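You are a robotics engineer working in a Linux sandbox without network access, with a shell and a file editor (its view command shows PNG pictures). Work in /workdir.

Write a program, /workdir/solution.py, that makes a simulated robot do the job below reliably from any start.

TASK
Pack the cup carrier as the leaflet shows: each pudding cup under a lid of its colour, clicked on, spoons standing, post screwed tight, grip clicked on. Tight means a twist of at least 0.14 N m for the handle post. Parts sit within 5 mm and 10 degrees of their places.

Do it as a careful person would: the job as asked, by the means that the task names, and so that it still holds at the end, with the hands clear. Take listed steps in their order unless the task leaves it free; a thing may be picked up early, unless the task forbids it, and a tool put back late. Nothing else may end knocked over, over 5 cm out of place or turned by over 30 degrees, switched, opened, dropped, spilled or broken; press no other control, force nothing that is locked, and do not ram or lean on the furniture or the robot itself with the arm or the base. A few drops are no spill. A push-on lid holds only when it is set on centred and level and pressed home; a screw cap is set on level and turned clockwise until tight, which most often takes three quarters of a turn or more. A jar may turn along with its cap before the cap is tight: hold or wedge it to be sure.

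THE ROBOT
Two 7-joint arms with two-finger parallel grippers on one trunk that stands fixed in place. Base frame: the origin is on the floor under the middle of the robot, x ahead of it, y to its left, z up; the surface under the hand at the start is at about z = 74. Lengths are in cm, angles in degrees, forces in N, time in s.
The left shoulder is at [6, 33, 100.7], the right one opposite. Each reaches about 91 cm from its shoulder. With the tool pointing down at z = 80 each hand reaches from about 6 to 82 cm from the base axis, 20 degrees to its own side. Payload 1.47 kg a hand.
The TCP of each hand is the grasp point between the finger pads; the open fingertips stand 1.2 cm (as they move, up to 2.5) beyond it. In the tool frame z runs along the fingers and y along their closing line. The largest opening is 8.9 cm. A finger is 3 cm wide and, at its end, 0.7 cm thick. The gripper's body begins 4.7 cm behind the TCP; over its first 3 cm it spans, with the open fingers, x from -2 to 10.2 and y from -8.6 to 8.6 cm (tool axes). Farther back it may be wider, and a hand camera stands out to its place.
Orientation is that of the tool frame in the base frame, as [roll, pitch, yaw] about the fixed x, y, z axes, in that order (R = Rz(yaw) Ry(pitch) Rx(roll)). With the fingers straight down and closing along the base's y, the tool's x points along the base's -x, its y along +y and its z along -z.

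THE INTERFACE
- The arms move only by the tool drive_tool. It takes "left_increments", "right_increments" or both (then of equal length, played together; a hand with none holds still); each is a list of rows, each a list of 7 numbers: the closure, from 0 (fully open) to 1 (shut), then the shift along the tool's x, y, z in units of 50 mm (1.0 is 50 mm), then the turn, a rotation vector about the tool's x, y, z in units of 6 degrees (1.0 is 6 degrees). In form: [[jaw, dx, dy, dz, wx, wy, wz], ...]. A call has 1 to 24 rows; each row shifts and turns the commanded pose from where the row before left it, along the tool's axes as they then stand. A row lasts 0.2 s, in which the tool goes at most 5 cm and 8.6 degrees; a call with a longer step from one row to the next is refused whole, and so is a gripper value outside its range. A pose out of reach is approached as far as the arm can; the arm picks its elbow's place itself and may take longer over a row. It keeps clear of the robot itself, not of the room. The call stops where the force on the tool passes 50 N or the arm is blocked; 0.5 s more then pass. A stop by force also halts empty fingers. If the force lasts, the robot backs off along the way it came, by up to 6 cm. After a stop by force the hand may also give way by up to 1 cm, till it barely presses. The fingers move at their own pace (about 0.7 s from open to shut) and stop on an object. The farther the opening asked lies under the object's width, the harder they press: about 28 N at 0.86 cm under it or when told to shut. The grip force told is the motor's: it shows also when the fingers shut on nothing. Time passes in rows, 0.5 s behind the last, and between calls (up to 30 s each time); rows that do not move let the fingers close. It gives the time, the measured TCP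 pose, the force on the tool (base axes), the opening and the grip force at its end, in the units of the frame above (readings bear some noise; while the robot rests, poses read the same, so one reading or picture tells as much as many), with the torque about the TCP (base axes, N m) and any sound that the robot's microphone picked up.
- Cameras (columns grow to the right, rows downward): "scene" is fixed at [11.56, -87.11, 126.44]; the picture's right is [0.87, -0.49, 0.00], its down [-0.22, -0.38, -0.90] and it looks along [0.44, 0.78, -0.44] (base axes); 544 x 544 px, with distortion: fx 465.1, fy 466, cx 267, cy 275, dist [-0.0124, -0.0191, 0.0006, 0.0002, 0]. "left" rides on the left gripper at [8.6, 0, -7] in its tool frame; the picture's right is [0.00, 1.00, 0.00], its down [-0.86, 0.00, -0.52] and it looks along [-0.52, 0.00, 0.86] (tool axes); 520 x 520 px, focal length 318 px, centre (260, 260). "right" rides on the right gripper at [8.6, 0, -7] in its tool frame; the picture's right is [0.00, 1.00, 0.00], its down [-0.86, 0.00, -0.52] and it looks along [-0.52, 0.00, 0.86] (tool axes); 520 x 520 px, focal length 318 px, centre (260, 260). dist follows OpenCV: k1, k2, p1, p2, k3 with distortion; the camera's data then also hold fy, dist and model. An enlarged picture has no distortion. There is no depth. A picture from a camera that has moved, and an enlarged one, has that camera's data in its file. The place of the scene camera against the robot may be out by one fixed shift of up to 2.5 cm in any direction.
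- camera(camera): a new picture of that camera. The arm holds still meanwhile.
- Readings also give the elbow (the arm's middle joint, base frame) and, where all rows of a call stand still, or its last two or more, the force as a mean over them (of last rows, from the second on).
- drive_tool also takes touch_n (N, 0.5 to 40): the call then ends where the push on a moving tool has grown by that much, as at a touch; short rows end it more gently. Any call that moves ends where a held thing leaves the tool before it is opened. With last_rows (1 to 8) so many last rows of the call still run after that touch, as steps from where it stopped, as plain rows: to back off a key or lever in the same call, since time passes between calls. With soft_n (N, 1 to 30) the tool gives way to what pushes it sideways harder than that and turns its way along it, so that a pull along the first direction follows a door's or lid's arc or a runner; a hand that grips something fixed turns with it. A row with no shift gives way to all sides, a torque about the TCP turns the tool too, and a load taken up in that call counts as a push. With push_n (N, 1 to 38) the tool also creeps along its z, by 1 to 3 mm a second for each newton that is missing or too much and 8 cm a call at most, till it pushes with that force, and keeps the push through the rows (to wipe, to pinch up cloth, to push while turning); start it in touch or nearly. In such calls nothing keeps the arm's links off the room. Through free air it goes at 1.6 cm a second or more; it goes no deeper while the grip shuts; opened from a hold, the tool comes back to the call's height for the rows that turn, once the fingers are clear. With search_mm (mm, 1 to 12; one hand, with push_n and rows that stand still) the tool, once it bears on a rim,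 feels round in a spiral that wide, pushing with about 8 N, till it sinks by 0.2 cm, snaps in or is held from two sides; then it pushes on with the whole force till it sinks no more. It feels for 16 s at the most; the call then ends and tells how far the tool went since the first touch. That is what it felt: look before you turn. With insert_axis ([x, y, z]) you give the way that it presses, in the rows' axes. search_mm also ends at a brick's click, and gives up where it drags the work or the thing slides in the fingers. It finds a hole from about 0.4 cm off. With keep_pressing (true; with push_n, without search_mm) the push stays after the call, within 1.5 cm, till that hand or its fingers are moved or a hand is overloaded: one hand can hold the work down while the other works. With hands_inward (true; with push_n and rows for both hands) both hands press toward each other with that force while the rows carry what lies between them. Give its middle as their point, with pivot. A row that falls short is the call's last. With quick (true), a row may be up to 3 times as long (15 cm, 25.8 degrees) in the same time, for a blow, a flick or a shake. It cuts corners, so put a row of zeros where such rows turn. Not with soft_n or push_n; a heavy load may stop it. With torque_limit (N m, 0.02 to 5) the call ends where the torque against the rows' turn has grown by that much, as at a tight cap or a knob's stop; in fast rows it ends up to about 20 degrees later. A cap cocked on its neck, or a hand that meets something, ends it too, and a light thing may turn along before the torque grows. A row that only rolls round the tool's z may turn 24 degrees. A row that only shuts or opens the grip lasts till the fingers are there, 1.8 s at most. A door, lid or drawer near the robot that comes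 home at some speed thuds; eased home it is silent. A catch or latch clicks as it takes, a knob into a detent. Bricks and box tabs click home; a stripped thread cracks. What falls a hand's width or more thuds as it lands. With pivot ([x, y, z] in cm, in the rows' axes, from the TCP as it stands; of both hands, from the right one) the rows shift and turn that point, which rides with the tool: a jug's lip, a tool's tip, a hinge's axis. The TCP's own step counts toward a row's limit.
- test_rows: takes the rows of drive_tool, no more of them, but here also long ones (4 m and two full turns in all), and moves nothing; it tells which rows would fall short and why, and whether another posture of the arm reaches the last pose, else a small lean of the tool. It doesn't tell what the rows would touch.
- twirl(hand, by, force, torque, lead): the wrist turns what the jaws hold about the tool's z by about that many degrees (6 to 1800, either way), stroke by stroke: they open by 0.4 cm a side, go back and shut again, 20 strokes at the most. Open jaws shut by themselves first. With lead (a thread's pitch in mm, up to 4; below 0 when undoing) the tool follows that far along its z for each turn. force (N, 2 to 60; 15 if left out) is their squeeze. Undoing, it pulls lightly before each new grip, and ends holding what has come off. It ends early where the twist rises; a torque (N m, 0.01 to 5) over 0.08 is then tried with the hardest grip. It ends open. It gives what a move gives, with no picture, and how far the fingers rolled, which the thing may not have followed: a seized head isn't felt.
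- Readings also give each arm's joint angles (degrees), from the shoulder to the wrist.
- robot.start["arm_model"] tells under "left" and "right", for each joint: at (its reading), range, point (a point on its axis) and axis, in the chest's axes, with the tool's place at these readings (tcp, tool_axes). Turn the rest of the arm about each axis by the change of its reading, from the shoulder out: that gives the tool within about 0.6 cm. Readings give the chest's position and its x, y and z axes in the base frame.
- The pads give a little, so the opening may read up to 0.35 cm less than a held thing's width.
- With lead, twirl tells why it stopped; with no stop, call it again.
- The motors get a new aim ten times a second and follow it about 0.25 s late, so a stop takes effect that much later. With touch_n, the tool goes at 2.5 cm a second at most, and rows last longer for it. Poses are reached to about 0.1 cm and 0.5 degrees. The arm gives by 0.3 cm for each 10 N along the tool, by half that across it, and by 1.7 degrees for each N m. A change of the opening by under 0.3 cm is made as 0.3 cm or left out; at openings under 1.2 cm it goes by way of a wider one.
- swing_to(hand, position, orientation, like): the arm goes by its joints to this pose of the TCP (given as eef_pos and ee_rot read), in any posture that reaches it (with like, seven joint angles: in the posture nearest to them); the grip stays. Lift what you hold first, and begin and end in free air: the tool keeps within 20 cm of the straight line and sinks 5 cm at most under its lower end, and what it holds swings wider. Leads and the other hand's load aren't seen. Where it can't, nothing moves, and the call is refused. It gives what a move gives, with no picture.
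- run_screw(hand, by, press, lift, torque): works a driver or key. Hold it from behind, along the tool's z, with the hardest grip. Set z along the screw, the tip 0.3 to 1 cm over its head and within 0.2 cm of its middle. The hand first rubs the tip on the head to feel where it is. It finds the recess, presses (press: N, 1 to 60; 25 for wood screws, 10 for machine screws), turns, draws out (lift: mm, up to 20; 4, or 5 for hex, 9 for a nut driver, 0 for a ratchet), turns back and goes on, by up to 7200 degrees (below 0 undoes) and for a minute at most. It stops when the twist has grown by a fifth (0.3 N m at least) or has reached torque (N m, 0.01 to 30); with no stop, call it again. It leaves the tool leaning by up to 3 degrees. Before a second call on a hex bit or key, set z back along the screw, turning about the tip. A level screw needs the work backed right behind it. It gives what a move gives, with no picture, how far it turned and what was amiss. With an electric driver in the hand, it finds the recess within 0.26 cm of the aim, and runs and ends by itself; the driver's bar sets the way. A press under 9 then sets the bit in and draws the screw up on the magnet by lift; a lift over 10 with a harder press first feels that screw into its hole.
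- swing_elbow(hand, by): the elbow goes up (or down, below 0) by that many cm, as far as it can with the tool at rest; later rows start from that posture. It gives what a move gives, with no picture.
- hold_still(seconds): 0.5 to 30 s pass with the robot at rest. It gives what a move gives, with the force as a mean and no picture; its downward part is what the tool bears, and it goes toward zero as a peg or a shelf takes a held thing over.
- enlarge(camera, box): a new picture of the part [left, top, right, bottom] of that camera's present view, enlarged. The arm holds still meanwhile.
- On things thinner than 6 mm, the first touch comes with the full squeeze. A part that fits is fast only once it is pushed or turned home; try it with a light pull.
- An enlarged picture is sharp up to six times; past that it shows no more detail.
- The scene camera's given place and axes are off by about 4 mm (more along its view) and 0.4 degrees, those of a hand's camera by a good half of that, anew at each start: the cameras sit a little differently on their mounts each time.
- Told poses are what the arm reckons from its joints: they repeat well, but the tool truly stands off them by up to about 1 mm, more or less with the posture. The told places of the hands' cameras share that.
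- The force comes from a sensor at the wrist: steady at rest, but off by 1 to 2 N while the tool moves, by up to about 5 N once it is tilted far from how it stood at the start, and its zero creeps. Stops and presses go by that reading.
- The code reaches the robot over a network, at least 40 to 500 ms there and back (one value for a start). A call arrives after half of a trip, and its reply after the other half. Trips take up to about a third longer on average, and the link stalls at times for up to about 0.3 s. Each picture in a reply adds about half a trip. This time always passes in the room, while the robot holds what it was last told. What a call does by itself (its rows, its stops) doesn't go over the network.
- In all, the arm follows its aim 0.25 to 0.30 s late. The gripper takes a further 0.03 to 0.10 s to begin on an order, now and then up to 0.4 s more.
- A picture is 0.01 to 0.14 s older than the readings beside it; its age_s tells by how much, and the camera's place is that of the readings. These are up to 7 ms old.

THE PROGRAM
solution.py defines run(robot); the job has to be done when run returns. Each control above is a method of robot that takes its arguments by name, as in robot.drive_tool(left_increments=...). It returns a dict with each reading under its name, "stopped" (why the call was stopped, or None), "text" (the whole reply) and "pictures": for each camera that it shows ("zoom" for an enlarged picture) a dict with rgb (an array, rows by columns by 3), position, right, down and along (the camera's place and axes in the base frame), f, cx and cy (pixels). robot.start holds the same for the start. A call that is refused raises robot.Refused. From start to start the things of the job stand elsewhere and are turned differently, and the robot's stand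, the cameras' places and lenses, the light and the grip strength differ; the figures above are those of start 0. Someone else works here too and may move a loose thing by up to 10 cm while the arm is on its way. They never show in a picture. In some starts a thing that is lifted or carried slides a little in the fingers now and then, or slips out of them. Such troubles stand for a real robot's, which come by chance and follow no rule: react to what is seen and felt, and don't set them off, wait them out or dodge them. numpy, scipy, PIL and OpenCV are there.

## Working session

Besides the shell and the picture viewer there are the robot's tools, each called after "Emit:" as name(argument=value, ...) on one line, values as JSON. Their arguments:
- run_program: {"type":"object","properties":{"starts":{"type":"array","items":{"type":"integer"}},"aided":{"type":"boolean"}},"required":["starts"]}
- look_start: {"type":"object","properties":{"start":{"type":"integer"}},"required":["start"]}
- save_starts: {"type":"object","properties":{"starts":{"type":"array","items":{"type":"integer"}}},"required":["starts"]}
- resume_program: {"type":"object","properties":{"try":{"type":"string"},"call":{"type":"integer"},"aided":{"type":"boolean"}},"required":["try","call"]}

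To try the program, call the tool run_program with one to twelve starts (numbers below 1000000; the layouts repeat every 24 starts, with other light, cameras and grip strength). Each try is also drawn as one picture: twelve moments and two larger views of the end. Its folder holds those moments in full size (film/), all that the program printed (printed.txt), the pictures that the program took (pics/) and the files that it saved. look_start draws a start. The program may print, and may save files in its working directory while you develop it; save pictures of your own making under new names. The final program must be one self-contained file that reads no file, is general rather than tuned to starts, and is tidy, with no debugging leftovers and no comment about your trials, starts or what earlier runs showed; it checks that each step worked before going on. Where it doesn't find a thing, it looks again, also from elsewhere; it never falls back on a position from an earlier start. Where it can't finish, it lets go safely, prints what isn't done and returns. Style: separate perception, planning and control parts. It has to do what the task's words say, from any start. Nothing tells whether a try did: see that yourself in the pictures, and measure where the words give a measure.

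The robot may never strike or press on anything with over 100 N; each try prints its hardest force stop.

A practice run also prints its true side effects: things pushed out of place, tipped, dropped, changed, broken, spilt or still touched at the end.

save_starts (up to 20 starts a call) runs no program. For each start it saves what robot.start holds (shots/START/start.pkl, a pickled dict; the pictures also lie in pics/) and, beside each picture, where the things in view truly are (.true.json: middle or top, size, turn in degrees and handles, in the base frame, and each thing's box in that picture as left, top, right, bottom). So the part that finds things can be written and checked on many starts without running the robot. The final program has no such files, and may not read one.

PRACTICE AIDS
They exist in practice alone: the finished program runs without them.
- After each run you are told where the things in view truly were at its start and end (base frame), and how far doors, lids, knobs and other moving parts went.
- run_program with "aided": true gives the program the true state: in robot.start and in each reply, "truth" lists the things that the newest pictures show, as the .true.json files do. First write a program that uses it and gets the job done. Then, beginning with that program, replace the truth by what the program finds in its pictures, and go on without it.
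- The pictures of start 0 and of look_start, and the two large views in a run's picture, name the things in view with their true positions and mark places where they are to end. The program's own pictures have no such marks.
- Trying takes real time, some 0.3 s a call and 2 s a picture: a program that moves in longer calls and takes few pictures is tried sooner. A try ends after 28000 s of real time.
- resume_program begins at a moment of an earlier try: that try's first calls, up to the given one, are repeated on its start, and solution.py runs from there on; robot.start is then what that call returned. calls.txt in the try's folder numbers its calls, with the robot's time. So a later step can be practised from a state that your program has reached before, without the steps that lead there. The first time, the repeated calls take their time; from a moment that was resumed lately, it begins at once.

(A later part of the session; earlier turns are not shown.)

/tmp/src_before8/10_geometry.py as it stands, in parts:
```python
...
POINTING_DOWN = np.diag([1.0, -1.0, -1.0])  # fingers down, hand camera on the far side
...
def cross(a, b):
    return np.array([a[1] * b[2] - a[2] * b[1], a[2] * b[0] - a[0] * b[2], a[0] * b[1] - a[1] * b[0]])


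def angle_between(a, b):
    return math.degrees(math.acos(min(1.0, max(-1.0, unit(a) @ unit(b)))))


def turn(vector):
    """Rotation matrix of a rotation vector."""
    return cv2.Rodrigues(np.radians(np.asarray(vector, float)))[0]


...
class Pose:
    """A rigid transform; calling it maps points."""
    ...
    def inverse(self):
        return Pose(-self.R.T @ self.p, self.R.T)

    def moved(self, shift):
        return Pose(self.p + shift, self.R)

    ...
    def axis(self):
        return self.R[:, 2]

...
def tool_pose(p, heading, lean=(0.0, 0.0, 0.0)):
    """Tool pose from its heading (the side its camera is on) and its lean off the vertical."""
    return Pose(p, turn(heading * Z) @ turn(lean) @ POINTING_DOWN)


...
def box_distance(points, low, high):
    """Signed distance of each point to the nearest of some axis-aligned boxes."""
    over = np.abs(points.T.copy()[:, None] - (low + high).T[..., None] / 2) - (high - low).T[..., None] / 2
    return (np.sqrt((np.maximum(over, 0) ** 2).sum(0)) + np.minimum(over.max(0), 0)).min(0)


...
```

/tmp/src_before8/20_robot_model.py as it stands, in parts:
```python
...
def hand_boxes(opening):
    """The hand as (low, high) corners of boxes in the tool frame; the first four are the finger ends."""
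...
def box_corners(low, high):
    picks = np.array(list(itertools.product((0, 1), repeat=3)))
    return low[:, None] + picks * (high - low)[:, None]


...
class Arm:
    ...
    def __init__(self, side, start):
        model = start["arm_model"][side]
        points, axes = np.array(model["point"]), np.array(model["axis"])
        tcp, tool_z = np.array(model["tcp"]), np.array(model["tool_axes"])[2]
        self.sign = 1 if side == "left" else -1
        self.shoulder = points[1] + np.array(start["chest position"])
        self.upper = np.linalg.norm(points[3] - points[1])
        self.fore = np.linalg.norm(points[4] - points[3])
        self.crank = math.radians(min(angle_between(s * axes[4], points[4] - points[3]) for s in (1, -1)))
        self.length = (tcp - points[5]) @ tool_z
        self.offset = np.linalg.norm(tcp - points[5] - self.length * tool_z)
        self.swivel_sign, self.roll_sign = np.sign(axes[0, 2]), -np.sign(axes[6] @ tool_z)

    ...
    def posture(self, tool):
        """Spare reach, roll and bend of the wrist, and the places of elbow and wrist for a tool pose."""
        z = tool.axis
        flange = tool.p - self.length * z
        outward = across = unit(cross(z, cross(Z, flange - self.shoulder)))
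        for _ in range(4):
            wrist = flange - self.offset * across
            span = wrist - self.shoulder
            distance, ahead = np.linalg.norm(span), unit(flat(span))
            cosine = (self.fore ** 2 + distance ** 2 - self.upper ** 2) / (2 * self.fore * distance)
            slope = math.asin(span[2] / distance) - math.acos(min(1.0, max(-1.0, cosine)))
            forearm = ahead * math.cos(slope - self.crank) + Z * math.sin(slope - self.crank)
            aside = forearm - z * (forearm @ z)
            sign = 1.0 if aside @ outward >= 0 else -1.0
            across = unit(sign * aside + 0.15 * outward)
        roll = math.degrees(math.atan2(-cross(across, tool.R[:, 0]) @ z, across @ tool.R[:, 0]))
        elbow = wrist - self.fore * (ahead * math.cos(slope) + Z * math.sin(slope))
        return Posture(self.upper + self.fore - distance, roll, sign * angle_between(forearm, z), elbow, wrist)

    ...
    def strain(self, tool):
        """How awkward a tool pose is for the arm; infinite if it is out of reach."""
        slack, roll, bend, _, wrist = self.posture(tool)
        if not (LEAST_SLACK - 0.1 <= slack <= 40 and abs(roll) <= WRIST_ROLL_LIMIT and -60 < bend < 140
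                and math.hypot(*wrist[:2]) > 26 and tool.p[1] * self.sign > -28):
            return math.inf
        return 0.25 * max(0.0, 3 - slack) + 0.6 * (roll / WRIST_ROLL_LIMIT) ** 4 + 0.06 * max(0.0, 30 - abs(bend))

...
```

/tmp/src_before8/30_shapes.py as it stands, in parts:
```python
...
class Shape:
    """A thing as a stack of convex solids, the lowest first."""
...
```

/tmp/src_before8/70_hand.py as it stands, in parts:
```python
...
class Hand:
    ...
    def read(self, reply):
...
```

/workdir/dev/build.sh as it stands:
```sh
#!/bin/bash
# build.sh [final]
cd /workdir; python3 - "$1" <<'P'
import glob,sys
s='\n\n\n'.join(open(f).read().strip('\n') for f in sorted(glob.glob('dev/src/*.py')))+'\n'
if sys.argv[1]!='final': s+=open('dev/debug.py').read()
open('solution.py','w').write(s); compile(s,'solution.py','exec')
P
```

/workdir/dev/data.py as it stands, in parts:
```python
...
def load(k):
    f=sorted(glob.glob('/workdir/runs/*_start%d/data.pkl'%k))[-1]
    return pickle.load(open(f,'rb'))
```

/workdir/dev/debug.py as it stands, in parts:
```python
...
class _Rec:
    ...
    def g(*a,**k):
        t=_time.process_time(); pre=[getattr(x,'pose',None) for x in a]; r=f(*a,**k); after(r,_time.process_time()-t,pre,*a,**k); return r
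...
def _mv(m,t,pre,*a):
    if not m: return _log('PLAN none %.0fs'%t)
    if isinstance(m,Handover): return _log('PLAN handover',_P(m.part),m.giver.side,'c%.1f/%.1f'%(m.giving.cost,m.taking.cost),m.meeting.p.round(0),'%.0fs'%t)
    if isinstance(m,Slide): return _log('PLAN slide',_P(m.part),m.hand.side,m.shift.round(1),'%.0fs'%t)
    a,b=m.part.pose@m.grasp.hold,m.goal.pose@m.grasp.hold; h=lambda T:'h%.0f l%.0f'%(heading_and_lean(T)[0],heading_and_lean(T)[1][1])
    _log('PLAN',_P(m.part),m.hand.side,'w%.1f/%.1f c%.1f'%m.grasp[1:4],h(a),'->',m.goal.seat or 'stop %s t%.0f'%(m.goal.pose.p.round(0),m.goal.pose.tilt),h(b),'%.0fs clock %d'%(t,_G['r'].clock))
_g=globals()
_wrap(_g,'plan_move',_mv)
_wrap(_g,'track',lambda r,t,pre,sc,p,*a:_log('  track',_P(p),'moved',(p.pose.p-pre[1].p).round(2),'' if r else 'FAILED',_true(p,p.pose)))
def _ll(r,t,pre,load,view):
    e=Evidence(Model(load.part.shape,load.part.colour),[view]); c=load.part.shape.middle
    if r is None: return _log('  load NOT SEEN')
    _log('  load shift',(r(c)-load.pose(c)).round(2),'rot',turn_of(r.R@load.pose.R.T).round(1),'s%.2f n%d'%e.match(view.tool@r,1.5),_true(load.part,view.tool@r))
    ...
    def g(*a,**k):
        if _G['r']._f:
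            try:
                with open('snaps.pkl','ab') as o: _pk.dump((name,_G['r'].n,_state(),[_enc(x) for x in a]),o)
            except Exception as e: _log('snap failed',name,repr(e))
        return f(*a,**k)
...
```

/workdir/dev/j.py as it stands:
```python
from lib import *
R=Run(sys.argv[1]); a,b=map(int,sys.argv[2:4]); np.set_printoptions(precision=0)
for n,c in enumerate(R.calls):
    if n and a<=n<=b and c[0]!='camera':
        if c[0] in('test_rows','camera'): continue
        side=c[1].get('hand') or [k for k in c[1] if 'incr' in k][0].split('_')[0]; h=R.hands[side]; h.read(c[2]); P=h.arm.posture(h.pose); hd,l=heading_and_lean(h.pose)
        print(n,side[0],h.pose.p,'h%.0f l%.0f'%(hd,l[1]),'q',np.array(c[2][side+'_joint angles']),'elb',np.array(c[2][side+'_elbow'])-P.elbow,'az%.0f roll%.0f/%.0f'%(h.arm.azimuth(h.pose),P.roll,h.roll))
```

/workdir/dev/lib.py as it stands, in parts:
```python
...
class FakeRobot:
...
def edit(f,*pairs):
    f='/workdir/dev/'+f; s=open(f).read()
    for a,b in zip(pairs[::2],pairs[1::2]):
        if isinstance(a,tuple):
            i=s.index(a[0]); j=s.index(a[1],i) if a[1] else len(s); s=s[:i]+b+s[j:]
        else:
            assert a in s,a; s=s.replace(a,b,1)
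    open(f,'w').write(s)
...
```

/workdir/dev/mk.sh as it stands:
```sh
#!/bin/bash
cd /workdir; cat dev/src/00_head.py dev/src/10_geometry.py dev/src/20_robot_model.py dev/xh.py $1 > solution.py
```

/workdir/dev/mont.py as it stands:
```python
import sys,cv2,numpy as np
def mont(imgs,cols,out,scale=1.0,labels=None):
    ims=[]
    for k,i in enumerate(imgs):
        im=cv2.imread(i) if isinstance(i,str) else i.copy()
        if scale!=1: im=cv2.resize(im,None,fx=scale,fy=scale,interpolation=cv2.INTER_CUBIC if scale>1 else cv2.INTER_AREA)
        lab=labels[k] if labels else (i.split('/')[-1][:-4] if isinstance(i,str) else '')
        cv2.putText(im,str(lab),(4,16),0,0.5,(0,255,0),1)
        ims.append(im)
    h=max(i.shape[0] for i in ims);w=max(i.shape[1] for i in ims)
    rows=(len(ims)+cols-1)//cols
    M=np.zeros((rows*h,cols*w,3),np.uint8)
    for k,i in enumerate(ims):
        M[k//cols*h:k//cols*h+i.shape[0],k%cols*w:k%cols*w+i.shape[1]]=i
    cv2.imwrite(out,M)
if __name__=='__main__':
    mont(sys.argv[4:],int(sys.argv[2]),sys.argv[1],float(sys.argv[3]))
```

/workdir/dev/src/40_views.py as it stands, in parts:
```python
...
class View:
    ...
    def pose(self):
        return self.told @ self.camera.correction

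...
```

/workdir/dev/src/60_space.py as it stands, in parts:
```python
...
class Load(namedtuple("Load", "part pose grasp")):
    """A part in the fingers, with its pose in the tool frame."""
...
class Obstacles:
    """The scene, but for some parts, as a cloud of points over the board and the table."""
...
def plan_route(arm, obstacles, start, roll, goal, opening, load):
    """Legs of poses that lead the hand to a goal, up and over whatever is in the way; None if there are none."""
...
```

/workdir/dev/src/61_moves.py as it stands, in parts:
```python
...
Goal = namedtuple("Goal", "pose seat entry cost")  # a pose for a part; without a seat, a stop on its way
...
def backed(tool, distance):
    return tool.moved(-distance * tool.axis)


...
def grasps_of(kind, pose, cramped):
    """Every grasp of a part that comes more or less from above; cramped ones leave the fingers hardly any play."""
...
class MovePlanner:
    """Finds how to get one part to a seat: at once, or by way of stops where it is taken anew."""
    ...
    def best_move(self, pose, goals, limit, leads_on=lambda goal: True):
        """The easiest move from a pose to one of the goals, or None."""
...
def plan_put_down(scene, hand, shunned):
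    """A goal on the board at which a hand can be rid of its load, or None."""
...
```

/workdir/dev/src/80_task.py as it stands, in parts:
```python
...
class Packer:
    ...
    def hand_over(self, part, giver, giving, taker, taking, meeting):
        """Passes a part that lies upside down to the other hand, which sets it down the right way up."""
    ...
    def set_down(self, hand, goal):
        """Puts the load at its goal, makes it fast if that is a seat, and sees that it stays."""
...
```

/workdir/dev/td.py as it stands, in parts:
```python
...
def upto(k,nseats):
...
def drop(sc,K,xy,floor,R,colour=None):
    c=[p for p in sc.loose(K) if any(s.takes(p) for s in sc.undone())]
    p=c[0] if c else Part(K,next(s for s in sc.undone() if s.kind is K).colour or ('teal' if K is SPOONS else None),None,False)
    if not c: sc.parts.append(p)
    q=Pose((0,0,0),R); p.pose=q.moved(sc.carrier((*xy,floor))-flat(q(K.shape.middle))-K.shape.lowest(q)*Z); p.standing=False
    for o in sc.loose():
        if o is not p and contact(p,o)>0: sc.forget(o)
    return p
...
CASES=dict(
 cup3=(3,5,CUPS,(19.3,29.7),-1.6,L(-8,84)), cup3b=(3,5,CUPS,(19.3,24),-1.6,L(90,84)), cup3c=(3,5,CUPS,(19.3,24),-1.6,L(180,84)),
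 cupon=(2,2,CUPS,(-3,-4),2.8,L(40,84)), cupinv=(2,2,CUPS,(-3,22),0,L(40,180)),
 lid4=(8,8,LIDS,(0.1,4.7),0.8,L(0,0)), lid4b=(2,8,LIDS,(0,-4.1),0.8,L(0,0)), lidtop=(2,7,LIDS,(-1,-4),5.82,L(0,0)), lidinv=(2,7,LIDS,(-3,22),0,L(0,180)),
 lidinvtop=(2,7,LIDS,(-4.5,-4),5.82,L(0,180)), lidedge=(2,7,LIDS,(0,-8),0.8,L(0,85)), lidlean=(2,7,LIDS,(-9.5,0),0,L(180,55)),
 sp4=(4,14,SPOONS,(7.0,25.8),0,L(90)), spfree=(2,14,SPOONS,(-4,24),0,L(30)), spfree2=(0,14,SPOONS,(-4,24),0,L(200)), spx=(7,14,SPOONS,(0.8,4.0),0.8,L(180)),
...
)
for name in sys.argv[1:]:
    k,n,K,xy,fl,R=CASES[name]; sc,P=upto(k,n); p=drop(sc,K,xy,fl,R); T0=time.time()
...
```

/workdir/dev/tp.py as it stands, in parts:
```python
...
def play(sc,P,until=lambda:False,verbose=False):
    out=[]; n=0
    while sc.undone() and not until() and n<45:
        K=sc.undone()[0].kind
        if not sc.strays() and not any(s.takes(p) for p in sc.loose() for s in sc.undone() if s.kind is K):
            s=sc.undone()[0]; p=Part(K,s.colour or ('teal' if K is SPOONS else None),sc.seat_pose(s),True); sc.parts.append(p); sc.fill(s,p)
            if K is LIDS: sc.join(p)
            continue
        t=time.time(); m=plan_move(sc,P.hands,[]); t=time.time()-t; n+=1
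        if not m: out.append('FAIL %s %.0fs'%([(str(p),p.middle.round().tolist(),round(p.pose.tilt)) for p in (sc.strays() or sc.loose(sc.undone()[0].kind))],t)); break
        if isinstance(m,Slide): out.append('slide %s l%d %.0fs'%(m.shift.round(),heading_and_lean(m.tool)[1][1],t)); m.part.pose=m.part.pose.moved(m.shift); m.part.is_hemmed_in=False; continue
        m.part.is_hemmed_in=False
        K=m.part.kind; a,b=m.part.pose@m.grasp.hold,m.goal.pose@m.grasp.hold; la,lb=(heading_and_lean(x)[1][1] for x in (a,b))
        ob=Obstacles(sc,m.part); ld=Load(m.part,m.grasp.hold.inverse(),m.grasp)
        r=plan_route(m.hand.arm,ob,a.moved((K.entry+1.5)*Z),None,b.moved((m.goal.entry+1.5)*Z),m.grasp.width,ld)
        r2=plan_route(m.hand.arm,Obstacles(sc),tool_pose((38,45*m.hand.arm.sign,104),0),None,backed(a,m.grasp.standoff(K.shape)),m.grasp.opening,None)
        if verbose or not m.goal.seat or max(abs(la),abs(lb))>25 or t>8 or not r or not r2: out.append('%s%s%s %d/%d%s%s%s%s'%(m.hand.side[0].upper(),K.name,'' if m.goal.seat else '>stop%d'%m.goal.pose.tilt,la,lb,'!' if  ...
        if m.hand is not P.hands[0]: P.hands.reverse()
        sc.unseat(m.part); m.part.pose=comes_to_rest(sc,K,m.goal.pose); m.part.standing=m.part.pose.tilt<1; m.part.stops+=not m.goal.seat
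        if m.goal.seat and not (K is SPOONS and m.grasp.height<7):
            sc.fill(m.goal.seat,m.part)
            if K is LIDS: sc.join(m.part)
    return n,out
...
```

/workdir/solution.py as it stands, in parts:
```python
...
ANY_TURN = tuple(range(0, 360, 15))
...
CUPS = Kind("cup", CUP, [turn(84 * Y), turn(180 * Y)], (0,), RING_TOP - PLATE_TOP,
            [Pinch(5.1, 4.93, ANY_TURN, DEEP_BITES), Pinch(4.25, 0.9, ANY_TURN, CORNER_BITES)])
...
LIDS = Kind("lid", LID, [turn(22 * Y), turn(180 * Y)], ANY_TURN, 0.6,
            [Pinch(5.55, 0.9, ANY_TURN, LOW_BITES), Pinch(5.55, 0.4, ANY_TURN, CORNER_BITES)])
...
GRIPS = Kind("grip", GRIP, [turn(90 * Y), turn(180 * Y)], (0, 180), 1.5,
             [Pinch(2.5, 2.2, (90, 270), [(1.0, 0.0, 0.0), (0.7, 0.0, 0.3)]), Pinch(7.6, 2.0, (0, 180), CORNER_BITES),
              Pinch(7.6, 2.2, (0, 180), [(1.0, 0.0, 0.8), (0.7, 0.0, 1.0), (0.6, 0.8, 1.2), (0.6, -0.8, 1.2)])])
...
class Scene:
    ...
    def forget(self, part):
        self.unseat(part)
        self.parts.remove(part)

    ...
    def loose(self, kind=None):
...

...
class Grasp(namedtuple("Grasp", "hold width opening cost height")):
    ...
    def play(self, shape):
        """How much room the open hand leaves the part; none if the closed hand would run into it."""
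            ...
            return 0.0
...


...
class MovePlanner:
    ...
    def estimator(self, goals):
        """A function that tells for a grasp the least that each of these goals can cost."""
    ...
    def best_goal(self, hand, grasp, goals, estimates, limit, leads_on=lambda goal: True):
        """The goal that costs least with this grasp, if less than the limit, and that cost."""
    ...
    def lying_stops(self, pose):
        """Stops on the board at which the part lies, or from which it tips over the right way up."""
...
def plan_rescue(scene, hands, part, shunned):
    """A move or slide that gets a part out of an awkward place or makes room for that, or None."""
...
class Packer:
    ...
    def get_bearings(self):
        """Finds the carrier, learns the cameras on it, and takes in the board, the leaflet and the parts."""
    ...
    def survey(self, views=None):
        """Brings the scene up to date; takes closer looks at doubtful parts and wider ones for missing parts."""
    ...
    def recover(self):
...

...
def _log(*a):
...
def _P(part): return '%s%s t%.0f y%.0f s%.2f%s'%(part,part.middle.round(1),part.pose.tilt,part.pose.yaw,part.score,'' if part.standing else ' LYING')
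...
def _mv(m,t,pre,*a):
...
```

```bash
cd /workdir/dev; python3 - <<'P'
from lib import edit
edit('tp.py',"        m.part.is_hemmed_in=False\n        K=","""        if isinstance(m,Handover):
            a,b=m.meeting@m.giving.hold,m.meeting@m.taking.hold; f=lambda h,T:'x%s z%s %s'%(T.R[:,0].round(1),T.axis.round(1),np.round(h.arm.posture(T)[:3]))
            m.taker.load=Load(m.part,m.taking.hold.inverse(),m.taking); m.taker.pose=b; g=plan_put_down(sc,m.taker,[]); ob=Obstacles(sc,m.part)
            r=[plan_route(m.giver.arm,ob,(m.part.pose@m.giving.hold).moved(3*Z),None,a,m.giving.width,Load(m.part,m.giving.hold.inverse(),m.giving)),plan_route(m.taker.arm,ob,tool_pose((38,45*m.taker.arm.sign,104),0),None,backed(b,18),m.taking.opening,None),plan_route(m.taker.arm,ob,b,None,(g.pose@m.taking.hold).moved(2*Z),m.taking.width,m.taker.load)]
            m.taker.load=None
            out.append('\\n HANDOVER %s w%.1f/%.1f %s | %s | %s routes %s %.0fs\\n'%(m.giver.side,m.giving.width,m.taking.width,m.meeting.p.round(),f(m.giver,a),f(m.taker,b),[bool(x) for x in r],t)); m.part.pose=g.pose; m.part.standing=True; continue
        m.part.is_hemmed_in=False\n        K=""")
P
sed -i 's/^for name in sys.argv\[1:\]:/CASES.update(cupinvr=(2,2,CUPS,(-3,-28),0,L(40,180)),lidinvr=(2,7,LIDS,(8,-30),0,L(0,168)),cupinvring=(2,2,CUPS,(-4.5,0),2.8,L(40,180)),lidinvring=(2,7,LIDS,(0,4),0.8,L(40,180)))\n&/' td.py; timeout 550 python3 - lidinv lidinvtop cupinv gripinv cupinvr lidinvr cupinvring < td.py
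```

```text
lidinv 8 moves 12s Rlid 0/0, Rlid 0/0, Llid>stop180 0/0, Llid>stop180 0/0, Llid>stop180 0/0, Llid>stop180 0/0, Llid>stop180 0/0, FAIL [('yellow lid', [55.0, 23.0, 76.0], 180)] 0s
lidinvtop 8 moves 11s Llid>stop180 0/0, Rlid 0/0, Rlid 0/0, Llid>stop180 0/0, Llid>stop180 0/0, Llid>stop180 0/0, Llid>stop180 0/0, FAIL [('yellow lid', [55.0, 23.0, 76.0], 180)] 0s
cupinv 9 moves 8s Lcup 0/0, Lcup 0/0, Lcup 0/0, Lcup>stop180 0/0, Lcup>stop180 0/0, Lcup>stop180 0/0, Lcup>stop180 0/0, Lcup>stop180 0/0, FAIL [('pink cup', [56.0, 24.0, 78.0], 180)] 0s
gripinv 6 moves 1s Rgrip>stop180 0/0, Rgrip>stop180 0/0, Rgrip>stop180 0/0, Rgrip>stop180 0/0, Rgrip>stop180 0/0, FAIL [('grip', [60.0, -22.0, 77.0], 180)] 0s
cupinvr 9 moves 8s Lcup 0/0, Lcup 0/0, Lcup 0/0, Rcup>stop180 0/0, Rcup>stop180 0/0, Rcup>stop180 0/0, Rcup>stop180 0/0, Rcup>stop180 0/0, FAIL [('pink cup', [55.0, -27.0, 78.0], 180)] 0s
lidinvr 7 moves 12s Llid 0/0, Rlid>stop180 -11/0, Rlid>stop180 0/0, Rlid>stop180 0/0, Rlid>stop180 0/0, Rlid>stop180 0/0, FAIL [('yellow lid', [54.0, -20.0, 76.0], 180)] 0s
cupinvring 9 moves 9s Lcup>stop180 0/0, Lcup 0/0, Lcup 0/0, Lcup 0/0, Lcup>stop180 0/0, Lcup>stop180 0/0, Lcup>stop180 0/0, Lcup>stop180 0/0, FAIL [('pink cup', [56.0, 24.0, 78.0], 180)] 0s
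```

```bash
cd /workdir/dev; cat > /tmp/h.py <<'P'
import sys; sys.argv=['x']
exec(open('td.py').read())
k,n,K,xy,fl,R=CASES['lidinv']; sc,P=upto(k,n); p=drop(sc,K,xy,fl,R)
pl=MovePlanner(sc,P.hands,p,[])
pick=pl.best_move(p.pose,[Goal(p.pose.moved(8*Z),None,0,0)],25.); g=pick.grasp; print(g.hold.p,g.hold.R,g[1:])
w=g.hold(Shape(*box_corners(*hand_boxes(g.width))).surface); print(len(w))
T=[t for t in sorted(grasps_of(K,Pose(),False),key=lambda g:g.cost) if angle_between(t.hold.axis,-Z)<1 and abs(t.hold.R[:,1]@g.hold.R[:,1])<0.14]
print(len(T),[(round(t.cost,1),box_distance(t.hold.inverse()(w),*hand_boxes(t.opening)).min().round(2)) for t in T[:6]])
for h in P.hands:
  for x in (42,50,56):
    for spin in (0,90,180,270):
        tool=Pose((x,h.arm.sign*2,98),turn(-90*h.arm.sign*X)@turn(spin*Z)@POINTING_DOWN)
        print(h.side,x,tool.R[:,0].round(),tool.axis.round(),[(np.round(h.arm.posture(t)[:3]),round(h.arm.strain(t),2)) for t in (tool,backed(tool,18))])
P
python3 - < /tmp/h.py
```

```text
[-0.   -0.   -0.74] [[-0.71  0.71  0.  ]
 [-0.71 -0.71  0.  ]
 [ 0.    0.    1.  ]] (5.55, 7.25, np.float64(0.37499999999999994), 0.9)
1108
48 [(np.float64(0.0), np.float64(2.48)), (np.float64(0.0), np.float64(2.48)), (np.float64(0.3), np.float64(2.18)), (np.float64(0.3), np.float64(2.18)), (np.float64(0.3), np.float64(2.18)), (np.float64(0.3), np.float64(2.18))]
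left 42 [1. 0. 0.] [ 0. -1. -0.] [(array([ 25., 104., -87.]), inf), (array([ 30., -62., 101.]), 0.02)]
left 42 [ 0.  0. -1.] [ 0. -1. -0.] [(array([  25., -166.,  -87.]), inf), (array([ 30.,  28., 101.]), 0.0)]
left 42 [-1.  0. -0.] [ 0. -1. -0.] [(array([ 25., -76., -87.]), inf), (array([ 30., 118., 101.]), 0.2)]
left 42 [-0. -0.  1.] [ 0. -1. -0.] [(array([ 25.,  14., -87.]), inf), (array([  30., -152.,  101.]), 0.56)]
left 50 [1. 0. 0.] [ 0. -1. -0.] [(array([ 16., 114., -86.]), inf), (array([ 23., -58., 100.]), 0.01)]
left 50 [ 0.  0. -1.] [ 0. -1. -0.] [(array([  16., -156.,  -86.]), inf), (array([ 23.,  32., 100.]), 0.0)]
left 50 [-1.  0. -0.] [ 0. -1. -0.] [(array([ 16., -66., -86.]), inf), (array([ 23., 122., 100.]), 0.23)]
left 50 [-0. -0.  1.] [ 0. -1. -0.] [(array([ 16.,  24., -86.]), inf), (array([  23., -148.,  100.]), 0.5)]
left 56 [1. 0. 0.] [ 0. -1. -0.] [(array([ 10., 124., -86.]), inf), (array([ 18., -54., 100.]), 0.01)]
left 56 [ 0.  0. -1.] [ 0. -1. -0.] [(array([  10., -146.,  -86.]), inf), (array([ 18.,  36., 100.]), 0.0)]
left 56 [-1.  0. -0.] [ 0. -1. -0.] [(array([ 10., -56., -86.]), inf), (array([ 18., 126., 100.]), 0.26)]
left 56 [-0. -0.  1.] [ 0. -1. -0.] [(array([ 10.,  34., -86.]), inf), (array([  18., -144.,  100.]), 0.44)]
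right 42 [1. 0. 0.] [ 0.  1. -0.] [(array([  25., -104.,  -87.]), inf), (array([ 30.,  62., 101.]), 0.02)]
right 42 [0. 0. 1.] [ 0.  1. -0.] [(array([ 25., -14., -87.]), inf), (array([ 30., 152., 101.]), 0.56)]
right 42 [-1.  0.  0.] [ 0.  1. -0.] [(array([ 25.,  76., -87.]), inf), (array([  30., -118.,  101.]), 0.2)]
right 42 [-0. -0. -1.] [ 0.  1. -0.] [(array([ 25., 166., -87.]), inf), (array([ 30., -28., 101.]), 0.0)]
right 50 [1. 0. 0.] [ 0.  1. -0.] [(array([  16., -114.,  -86.]), inf), (array([ 23.,  58., 100.]), 0.01)]
right 50 [0. 0. 1.] [ 0.  1. -0.] [(array([ 16., -24., -86.]), inf), (array([ 23., 148., 100.]), 0.5)]
right 50 [-1.  0.  0.] [ 0.  1. -0.] [(array([ 16.,  66., -86.]), inf), (array([  23., -122.,  100.]), 0.23)]
right 50 [-0. -0. -1.] [ 0.  1. -0.] [(array([ 16., 156., -86.]), inf), (array([ 23., -32., 100.]), 0.0)]
right 56 [1. 0. 0.] [ 0.  1. -0.] [(array([  10., -124.,  -86.]), inf), (array([ 18.,  54., 100.]), 0.01)]
right 56 [0. 0. 1.] [ 0.  1. -0.] [(array([ 10., -34., -86.]), inf), (array([ 18., 144., 100.]), 0.44)]
right 56 [-1.  0.  0.] [ 0.  1. -0.] [(array([ 10.,  56., -86.]), inf), (array([  18., -126.,  100.]), 0.26)]
right 56 [-0. -0. -1.] [ 0.  1. -0.] [(array([ 10., 146., -86.]), inf), (array([ 18., -36., 100.]), 0.0)]
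```

```bash
cd /workdir/dev; python3 - <<'P'
from lib import *
print(FakeRobot(0).start['arm_model']['left']['range'])
edit('src/20_robot_model.py',
'''            sign = 1.0 if aside @ outward >= 0 else -1.0
''','''            sideways = abs(z @ cross(Z, ahead)) > 0.8
            sign = 1.0 if aside @ outward >= 0 or sideways else -1.0
''')
P
timeout 550 python3 - lidinv lidinvtop cupinv gripinv cupinvr lidinvr cupinvring < td.py
```

```text
[[-175.0, 175.0], [-116.0, 118.0], [-175.0, 175.0], [-3.0, 181.0], [-175.0, 175.0], [-95.0, 178.0], [-175.0, 175.0]]
lidinv 4 moves 3s Rlid 0/0, Rlid 0/0, 
 HANDOVER left w5.5/5.5 [ 48.   0. 104.] | x[ 1. -0. -0.] z[-0. -1.  0.] [ 27. -42.  82.] | x[-0. -0. -1.] z[ 0.  1. -0.] [ 27. -48.  84.] routes [True, True, True] 1s
, Rlid 0/0
lidinvtop 4 moves 3s 
 HANDOVER left w5.5/5.5 [ 48.   0. 104.] | x[ 1. -0.  0.] z[-0. -1.  0.] [ 27. -42.  82.] | x[-0. -0. -1.] z[ 0.  1. -0.] [ 27. -48.  84.] routes [True, True, True] 1s
, Rlid 0/0, Rlid 0/0, Rlid 0/0
cupinv 5 moves 2s Lcup 0/0, Lcup 0/0, Lcup 0/0, 
 HANDOVER left w4.2/5.1 [ 48.   0. 104.] | x[ 1. -0. -0.] z[-0. -1.  0.] [ 27. -42.  82.] | x[-0. -0. -1.] z[ 0.  1. -0.] [ 27. -48.  87.] routes [True, True, True] 1s
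, Rcup 0/0
gripinv 2 moves 1s 
 HANDOVER right w2.5/7.6 [ 48.   0. 104.] | x[1. 0. 0.] z[-0.  1.  0.] [27. 42. 81.] | x[ 0.  0. -1.] z[ 0. -1. -0.] [27. 48. 84.] routes [True, True, True] 0s
, Lgrip 0/0
cupinvr 5 moves 2s Lcup 0/0, Lcup 0/0, Lcup 0/0, 
 HANDOVER right w4.2/5.1 [ 48.   0. 104.] | x[1. 0. 0.] z[-0.  1.  0.] [27. 42. 82.] | x[ 0.  0. -1.] z[ 0. -1. -0.] [27. 48. 87.] routes [True, True, True] 1s
, Lcup -5/-5
lidinvr 3 moves 2s Llid 0/0, 
 HANDOVER right w5.5/5.5 [ 48.   0. 104.] | x[1.  0.2 0. ] z[-0.2  1.  -0. ] [21. 49. 92.] | x[ 0.  0. -1.] z[ 0. -1. -0.] [27. 48. 84.] routes [True, True, True] 1s
, Llid 0/0
cupinvring 2 moves 2s 
 HANDOVER left w4.2/5.1 [ 48.   0. 104.] | x[ 1. -0. -0.] z[-0. -1.  0.] [ 27. -42.  82.] | x[-0. -0. -1.] z[ 0.  1. -0.] [ 27. -48.  87.] routes [True, True, True] 1s
, Rcup 0/0
```

```bash
cd /workdir/dev; cat > flip.py <<'P'

# ---- test harness: turns parts upside down, then lets the program turn them back
def _flip(P,part):
    sc=P.scene; pl=MovePlanner(sc,P.hands,part,P.shunned)
    pick=pl.best_move(part.pose,[Goal(part.pose.moved(8*Z),None,0.,0.)],25.); giver,giving=pick.hand,pick.grasp; taker=[h for h in P.hands if h is not giver][0]
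    T=[g for g in sorted(grasps_of(part.kind,Pose(R=turn(180*Y)),False),key=lambda g:g.cost) if g.hold.axis[2]>0.999 and abs(g.hold.R[:,1]@giving.hold.R[:,1])<0.14 and g.play(part.shape)>=0.7 and (part.kind is not CUPS or g.height<2)][:2]
    o=[]
    for t,spin in itertools.product(T,ANY_TURN):
        m=Pose((48,0,sc.board_level+28),turn(90*taker.arm.sign*X)@turn(spin*Z))
        o.append((sum(h.arm.strain(backed(m@g.hold,d)) for h,g in((giver,giving),(taker,t)) for d in(0,18)),t,m))
    c,t,m=min(o,key=lambda x:x[0]); _log('FLIP',_P(part),c)
    def room(hand):
        p2=MovePlanner(sc,[hand],part,[]); goals=[g for g in p2.lying_stops(Pose(R=turn(180*Y))) if g.pose.tilt>179]; g=hand.load.grasp
        return p2.best_goal(hand,g,goals,p2.estimator(goals)(g),50.)[0]
    P.room_for_load=room
    try: P.hand_over(part,giver,giving,taker,t,m)
    finally: del P.room_for_load
def _pack(P):
    P.get_bearings(); sc=P.scene
    parts=[[p for p in sc.loose(K) if p.standing or K is GRIPS and p.pose.tilt<5] for K in (LIDS,CUPS,GRIPS)]
    for p in [c[0] for c in parts if c]:
        try: _flip(P,p)
        except Trouble as t: print('flip trouble',t); P.recover()
        if p in sc.parts: sc.forget(p)
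    P.survey()
    for _ in range(7):
        todo=[p for p in sc.loose() if p.is_upside_down or p.kind is LIDS and not p.standing and p.pose.tilt<8]
        if not todo: break
        m=plan_rescue(sc,P.hands,todo[0],P.shunned); _mv(m,0,None)
        try:
            if isinstance(m,Handover): P.hand_over(*m)
            elif P.pick(m.hand,m.part,m.grasp): P.set_down(m.hand,m.goal)
        except Trouble as t: print('trouble',t); P.recover()
Packer.pack=_pack
P
./build.sh; cat flip.py >> ../solution.py
```

```text
(no output)
```

Emit:
run_program(starts=[8,9], aided=true)

```text
start 8: the program ran to its end; ended at 186 s after 109 calls; force stops 0; side effects: cc lid5 is still touched; picture: runs/026_start8/film.png
truly, at the start (base frame, cm): yellow pudding cup middle [51.9, -8.6, 78.1], turned -169.0 degrees; teal sundae spoon middle [75.0, 29.0, 81.1], turned -90.0 degrees; pink pudding cup middle [70.2, 26.9, 78.1], turned 95.0 degrees; teal sundae spoon middle [75.0, 24.7, 81.1], turned -90.0 degrees; brown pudding cup middle [54.0, 27.5, 78.1], turned -90.0 degrees; teal sundae spoon middle [75.0, 20.4, 81.1], turned -90.0 degrees; brown pudding cup middle [65.0, 19.9, 78.1], turned 85.0 degrees; teal sundae spoon middle [75.0, 16.1, 81.1], turned -90.0 degrees; yellow pudding cup middle [63.5, 27.5, 78.1], turned -90.0 degrees; teal sundae spoon middle [75.0, 11.8, 81.1], turned -90.0 degrees; pink pudding cup middle [51.9, 13.2, 78.1], turned -10.0 degrees; teal sundae spoon middle [75.0, 7.5, 81.1], turned -90.0 degrees; yellow cup lid middle [78.3, -34.4, 76.4], turned -110.0 degrees; pink cup lid middle [47.7, -36.3, 76.1], turned 84.0 degrees; brown cup lid middle [62.0, -43.0, 76.4], turned 0.0 degrees; brown cup lid middle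 [65.2, -31.7, 76.4], turned -172.0 degrees
truly, at the end (base frame, cm): yellow pudding cup middle [51.9, -8.6, 78.1], turned -169.0 degrees; teal sundae spoon middle [75.0, 29.0, 81.1], turned -90.0 degrees; pink pudding cup middle [70.2, 26.9, 78.1], turned 95.0 degrees; teal sundae spoon middle [75.0, 24.7, 81.1], turned -90.0 degrees; brown pudding cup middle [54.0, 27.5, 78.1], turned -90.0 degrees; teal sundae spoon middle [75.0, 20.4, 81.1], turned -90.0 degrees; brown pudding cup middle [65.0, 19.9, 78.1], turned 85.0 degrees; teal sundae spoon middle [75.0, 16.1, 81.1], turned -90.0 degrees; yellow pudding cup middle [63.5, 27.5, 78.1], turned -90.0 degrees; teal sundae spoon middle [75.0, 11.8, 81.1], turned -90.0 degrees; pink pudding cup middle [51.9, 13.2, 78.1], turned -10.0 degrees; teal sundae spoon middle [75.0, 7.5, 81.1], turned -90.0 degrees; yellow cup lid middle [78.3, -34.4, 76.4], turned -110.0 degrees; pink cup lid middle [47.7, -36.3, 76.1], turned 84.0 degrees; brown cup lid middle [62.0, -43.0, 76.4], turned 0.0 degrees; brown cup lid middle [65.2, -31.7, 76.4], turned -172.0 degrees
crash ^^^^^^^^^^^^
  File "solution.py", line 2395, in set_down
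    seat, clicked = goal.seat, self.lower(hand, goal)
                    ^^^^^^^^^
AttributeError: 'NoneType' object has no attribute 'seat'

start 9: the program ran to its end; ended at 167 s after 104 calls; force stops 0; side effects: cc lid5 is still touched; picture: runs/026_start9/film.png
truly, at the start (base frame, cm): yellow pudding cup middle [49.6, 19.3, 78.1], turned -17.0 degrees; teal sundae spoon middle [75.0, 29.0, 81.1], turned -90.0 degrees; pink pudding cup middle [63.5, 10.5, 78.1], turned -90.0 degrees; teal sundae spoon middle [75.0, 24.7, 81.1], turned -90.0 degrees; brown pudding cup middle [51.3, 30.5, 78.1], turned 37.0 degrees; teal sundae spoon middle [75.0, 20.4, 81.1], turned -90.0 degrees; brown pudding cup middle [53.3, 11.2, 78.1], turned 150.0 degrees; teal sundae spoon middle [75.0, 16.1, 81.1], turned -90.0 degrees; yellow pudding cup middle [60.8, 28.8, 78.1], turned 170.0 degrees; teal sundae spoon middle [75.0, 11.8, 81.1], turned -90.0 degrees; pink pudding cup middle [50.9, -1.3, 78.1], turned -140.0 degrees; teal sundae spoon middle [75.0, 7.5, 81.1], turned -90.0 degrees; yellow cup lid middle [53.1, -25.4, 76.4], turned -178.0 degrees; pink cup lid middle [54.0, -35.2, 76.4], turned -90.0 degrees; brown cup lid middle [63.5, -43.9, 76.4], turned -90.0 degrees; brown cup lid middle [52.0, -46.6, 76.4], turned -91.0 degrees
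truly, at the end (base frame, cm): yellow pudding cup middle [49.6, 19.3, 78.1], turned -17.0 degrees; teal sundae spoon middle [75.0, 29.0, 81.1], turned -90.0 degrees; pink pudding cup middle [63.5, 10.5, 78.1], turned -90.0 degrees; teal sundae spoon middle [75.0, 24.7, 81.1], turned -90.0 degrees; brown pudding cup middle [51.3, 30.5, 78.1], turned 37.0 degrees; teal sundae spoon middle [75.0, 20.4, 81.1], turned -90.0 degrees; brown pudding cup middle [53.3, 11.2, 78.1], turned 150.0 degrees; teal sundae spoon middle [75.0, 16.1, 81.1], turned -90.0 degrees; yellow pudding cup middle [60.8, 28.8, 78.1], turned 170.0 degrees; teal sundae spoon middle [75.0, 11.8, 81.1], turned -90.0 degrees; pink pudding cup middle [50.9, -1.3, 78.1], turned -140.0 degrees; teal sundae spoon middle [75.0, 7.5, 81.1], turned -90.0 degrees; yellow cup lid middle [53.1, -25.4, 76.4], turned -178.0 degrees; pink cup lid middle [54.0, -35.2, 76.4], turned -90.0 degrees; brown cup lid middle [63.5, -43.9, 76.4], turned -90.0 degrees; brown cup lid middle [52.0, -46.6, 76.4], turned -91.0 degrees
crash ^^^^^^^^^^^^
  File "solution.py", line 2395, in set_down
    seat, clicked = goal.seat, self.lower(hand, goal)
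                    ^^^^^^^^^
AttributeError: 'NoneType' object has no attribute 'seat'
```

```bash
cd /workdir/dev; sed -n '/FLIP/,$p' ../runs/026_start8/log.txt | cut -c1-200 | head -20; python3 - 026_start8 92 109 < j.py
```

```text
  87 FLIP pink lid[ 70.8 -42.8  76.4] t0 y0 s0.97 0.018661059607349838
  91   track pink lid[ 70.7 -42.8  76.4] t0 y0 s0.98 moved [-0.01 -0.03 -0.  ]   [no truth]
  93   feel short 0.03 lateral [-0.07  0.05] F [ 0.  -0.2  0.2]
  98   load shift [-0.06  0.02  0.08] rot [-0.   1.2  0. ] s0.97 n93  [no truth]
 104   feel short 0.02 lateral [-0.06  0.02] F [ 0.3 -0.5  0.4]
 109 CRASH Traceback (most recent call last):
  File "solution.py", line 2653, in run
    try: _run(_G['r'])
         ~~~~^^^^^^^^^
  File "solution.py", line 2538, in run
    packer.pack()
    ~~~~~~~~~~~^^
  File "solution.py", line 2680, in _pack
    try: _flip(P,p)
         ~~~~~^^^^^
  File "solution.py", line 2674, in _flip
    try: P.hand_over(part,giver,giving,taker,t,m)
         ~~~~~~~~~~~^^^^^^^^^^^^^^^^^^^^^^^^^^^^^
  File "solution.py", line 2390, in hand_over
    self.set_down(taker, self.room_for_load(taker))
92 r [ 71. -43.  80.] h-45 l-0 q [-5. 47. -6. 76.  5. 57. 34.] elb [ 0.  1. -0.] az-9 roll-36/-34
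93 r [ 71. -43.  78.] h-45 l-0 q [-5. 48. -5. 77.  5. 54. 34.] elb [ 0.  1. -0.] az-9 roll-37/-34
94 r [ 71. -43.  78.] h-45 l-0 q [-5. 48. -5. 77.  5. 54. 34.] elb [ 0.  1. -0.] az-9 roll-37/-34
95 r [ 71. -43.  80.] h-45 l-0 q [-5. 47. -6. 77.  5. 57. 34.] elb [ 0.  1. -0.] az-9 roll-36/-34
97 r [ 48.  -2. 104.] h-0 l0 q [-20.   7.  30. 131.  95.  80. -48.] elb [ 0. -2. -0.] az8 roll42/48
100 l [ 44.  31. 104.] h48 l48 q [  9.  12. -26.  98.  29. 114.  31.] elb [ 1. -2. -0.] az13 roll33/31
101 l [ 49.  19. 103.] h89 l90 q [  7.  11. -24. 126.  80. 105.  42.] elb [ 0. -2. -0.] az14 roll37/42
102 l [ 48.   3. 103.] h89 l90 q [ 19.   8. -11. 130.  97.  87.  42.] elb [ 0. -1. -0.] az-8 roll48/42
103 l [ 48.   3. 104.] h89 l90 q [ 19.   8. -11. 130.  96.  86.  42.] elb [ 0. -1. -0.] az-8 roll48/42
104 l [ 48.   1. 104.] h89 l90 q [ 21.   8. -10. 129.  98.  85.  42.] elb [ 0. -1. -0.] az-10 roll48/42
105 l [ 48.   1. 104.] h89 l91 q [ 20.   8. -10. 129.  98.  85.  42.] elb [ 0. -1. -0.] az-10 roll47/42
106 r [ 48.  -2. 104.] h-0 l0 q [-20.   7.  30. 131.  95.  80. -48.] elb [ 0. -2. -0.] az8 roll42/48
107 r [ 48. -17. 104.] h-0 l0 q [-31.   8.  18. 130.  79.  97. -47.] elb [-0. -1.  0.] az-12 roll52/47
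109 r [ 38. -45. 104.] h-0 l-0 q [-46. -29.  20. 130.  10.  77. -30.] elb [ 3.  5. -1.] az-21 roll21/30
```

View /workdir/runs/026_start8/film.png

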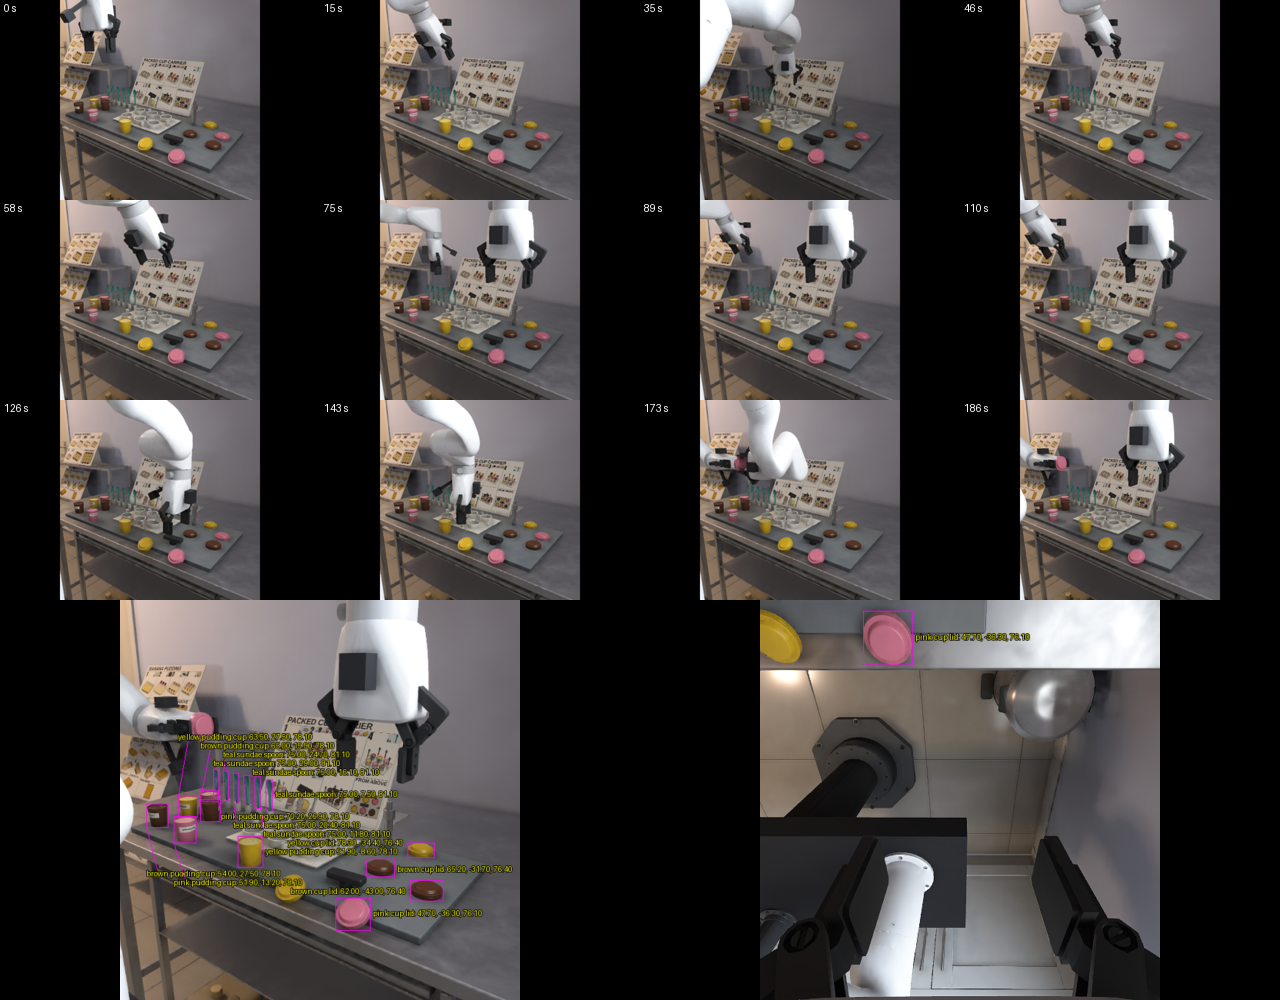

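```bash
cd /workdir/dev; sed -i 's/goals=\[g for g in p2.lying_stops(Pose(R=turn(180\*Y))) if g.pose.tilt>179\]/goals=[g._replace(pose=g.pose.moved(0.3*Z)) for g in p2.lying_stops(Pose(R=turn(180*Y))) if g.pose.tilt>179]/; s/and g.play(part.shape)>=0.7 and/and g.play(part.shape)>=0.7 and (part.kind is not LIDS or g.height<0.5) and/' flip.py; ./build.sh; cat flip.py >> ../solution.py
```

```text
(no output)
```

Emit:
run_program(starts=[8,9], aided=true)

```text
start 8: the program ran to its end; ended at 646 s after 397 calls; force stops 0; side effects: none; picture: runs/027_start8/film.png
truly, at the start (base frame, cm): yellow pudding cup middle [51.9, -8.6, 78.1], turned -169.0 degrees; teal sundae spoon middle [75.0, 29.0, 81.1], turned -90.0 degrees; pink pudding cup middle [70.2, 26.9, 78.1], turned 95.0 degrees; teal sundae spoon middle [75.0, 24.7, 81.1], turned -90.0 degrees; brown pudding cup middle [54.0, 27.5, 78.1], turned -90.0 degrees; teal sundae spoon middle [75.0, 20.4, 81.1], turned -90.0 degrees; brown pudding cup middle [65.0, 19.9, 78.1], turned 85.0 degrees; teal sundae spoon middle [75.0, 16.1, 81.1], turned -90.0 degrees; yellow pudding cup middle [63.5, 27.5, 78.1], turned -90.0 degrees; teal sundae spoon middle [75.0, 11.8, 81.1], turned -90.0 degrees; pink pudding cup middle [51.9, 13.2, 78.1], turned -10.0 degrees; teal sundae spoon middle [75.0, 7.5, 81.1], turned -90.0 degrees; yellow cup lid middle [78.3, -34.4, 76.4], turned -110.0 degrees; pink cup lid middle [47.7, -36.3, 76.1], turned 84.0 degrees; brown cup lid middle [62.0, -43.0, 76.4], turned 0.0 degrees; brown cup lid middle [65.2, -31.7, 76.4], turned -172.0 degrees
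truly, at the end (base frame, cm): yellow pudding cup middle [53.2, -2.3, 78.1], turned -169.0 degrees; teal sundae spoon middle [75.0, 29.0, 81.1], turned -90.0 degrees; pink pudding cup middle [70.2, 26.9, 78.1], turned 95.0 degrees; teal sundae spoon middle [75.0, 24.7, 81.1], turned -90.0 degrees; brown pudding cup middle [54.0, 27.5, 78.1], turned -90.0 degrees; teal sundae spoon middle [75.0, 20.4, 81.1], turned -90.0 degrees; brown pudding cup middle [65.0, 19.9, 78.1], turned 85.0 degrees; teal sundae spoon middle [75.0, 16.1, 81.1], turned -90.0 degrees; yellow pudding cup middle [63.5, 27.5, 78.1], turned -90.0 degrees; teal sundae spoon middle [75.0, 11.8, 81.1], turned -90.0 degrees; pink pudding cup middle [56.1, -28.8, 78.1], turned -96.0 degrees; teal sundae spoon middle [75.0, 7.5, 81.1], turned -90.0 degrees; yellow cup lid middle [78.3, -34.4, 76.4], turned -110.0 degrees; pink cup lid middle [47.7, -36.3, 76.1], turned 84.0 degrees; brown cup lid middle [62.0, -43.0, 76.4], turned 0.0 degrees; brown cup lid middle [65.2, -31.7, 76.4], turned -172.0 degrees
The carrier is packed.

start 9: the program ran to its end; ended at 586 s after 351 calls; force stops 0; side effects: none; picture: runs/027_start9/film.png
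truly, at the start (base frame, cm): yellow pudding cup middle [49.6, 19.3, 78.1], turned -17.0 degrees; teal sundae spoon middle [75.0, 29.0, 81.1], turned -90.0 degrees; pink pudding cup middle [63.5, 10.5, 78.1], turned -90.0 degrees; teal sundae spoon middle [75.0, 24.7, 81.1], turned -90.0 degrees; brown pudding cup middle [51.3, 30.5, 78.1], turned 37.0 degrees; teal sundae spoon middle [75.0, 20.4, 81.1], turned -90.0 degrees; brown pudding cup middle [53.3, 11.2, 78.1], turned 150.0 degrees; teal sundae spoon middle [75.0, 16.1, 81.1], turned -90.0 degrees; yellow pudding cup middle [60.8, 28.8, 78.1], turned 170.0 degrees; teal sundae spoon middle [75.0, 11.8, 81.1], turned -90.0 degrees; pink pudding cup middle [50.9, -1.3, 78.1], turned -140.0 degrees; teal sundae spoon middle [75.0, 7.5, 81.1], turned -90.0 degrees; yellow cup lid middle [53.1, -25.4, 76.4], turned -178.0 degrees; pink cup lid middle [54.0, -35.2, 76.4], turned -90.0 degrees; brown cup lid middle [63.5, -43.9, 76.4], turned -90.0 degrees; brown cup lid middle [52.0, -46.6, 76.4], turned -91.0 degrees
truly, at the end (base frame, cm): yellow pudding cup middle [49.6, 19.3, 78.1], turned -17.0 degrees; teal sundae spoon middle [75.0, 29.0, 81.1], turned -90.0 degrees; pink pudding cup middle [63.5, 10.5, 78.1], turned -90.0 degrees; teal sundae spoon middle [75.0, 24.7, 81.1], turned -90.0 degrees; brown pudding cup middle [51.3, 30.5, 78.1], turned 37.0 degrees; teal sundae spoon middle [75.0, 20.4, 81.1], turned -90.0 degrees; brown pudding cup middle [52.8, 5.6, 78.1], turned 149.0 degrees; teal sundae spoon middle [75.0, 16.1, 81.1], turned -90.0 degrees; yellow pudding cup middle [60.8, 28.8, 78.1], turned 170.0 degrees; teal sundae spoon middle [75.0, 11.8, 81.1], turned -90.0 degrees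; pink pudding cup middle [55.8, 13.5, 78.1], turned -90.0 degrees; teal sundae spoon middle [75.0, 7.5, 81.1], turned -90.0 degrees; yellow cup lid middle [53.1, -25.4, 76.4], turned -178.0 degrees; pink cup lid middle [54.0, -35.2, 76.4], turned -90.0 degrees; brown cup lid middle [63.5, -43.9, 76.4], turned -90.0 degrees; brown cup lid middle [52.0, -46.6, 76.4], turned -91.0 degrees
The carrier is packed.
```

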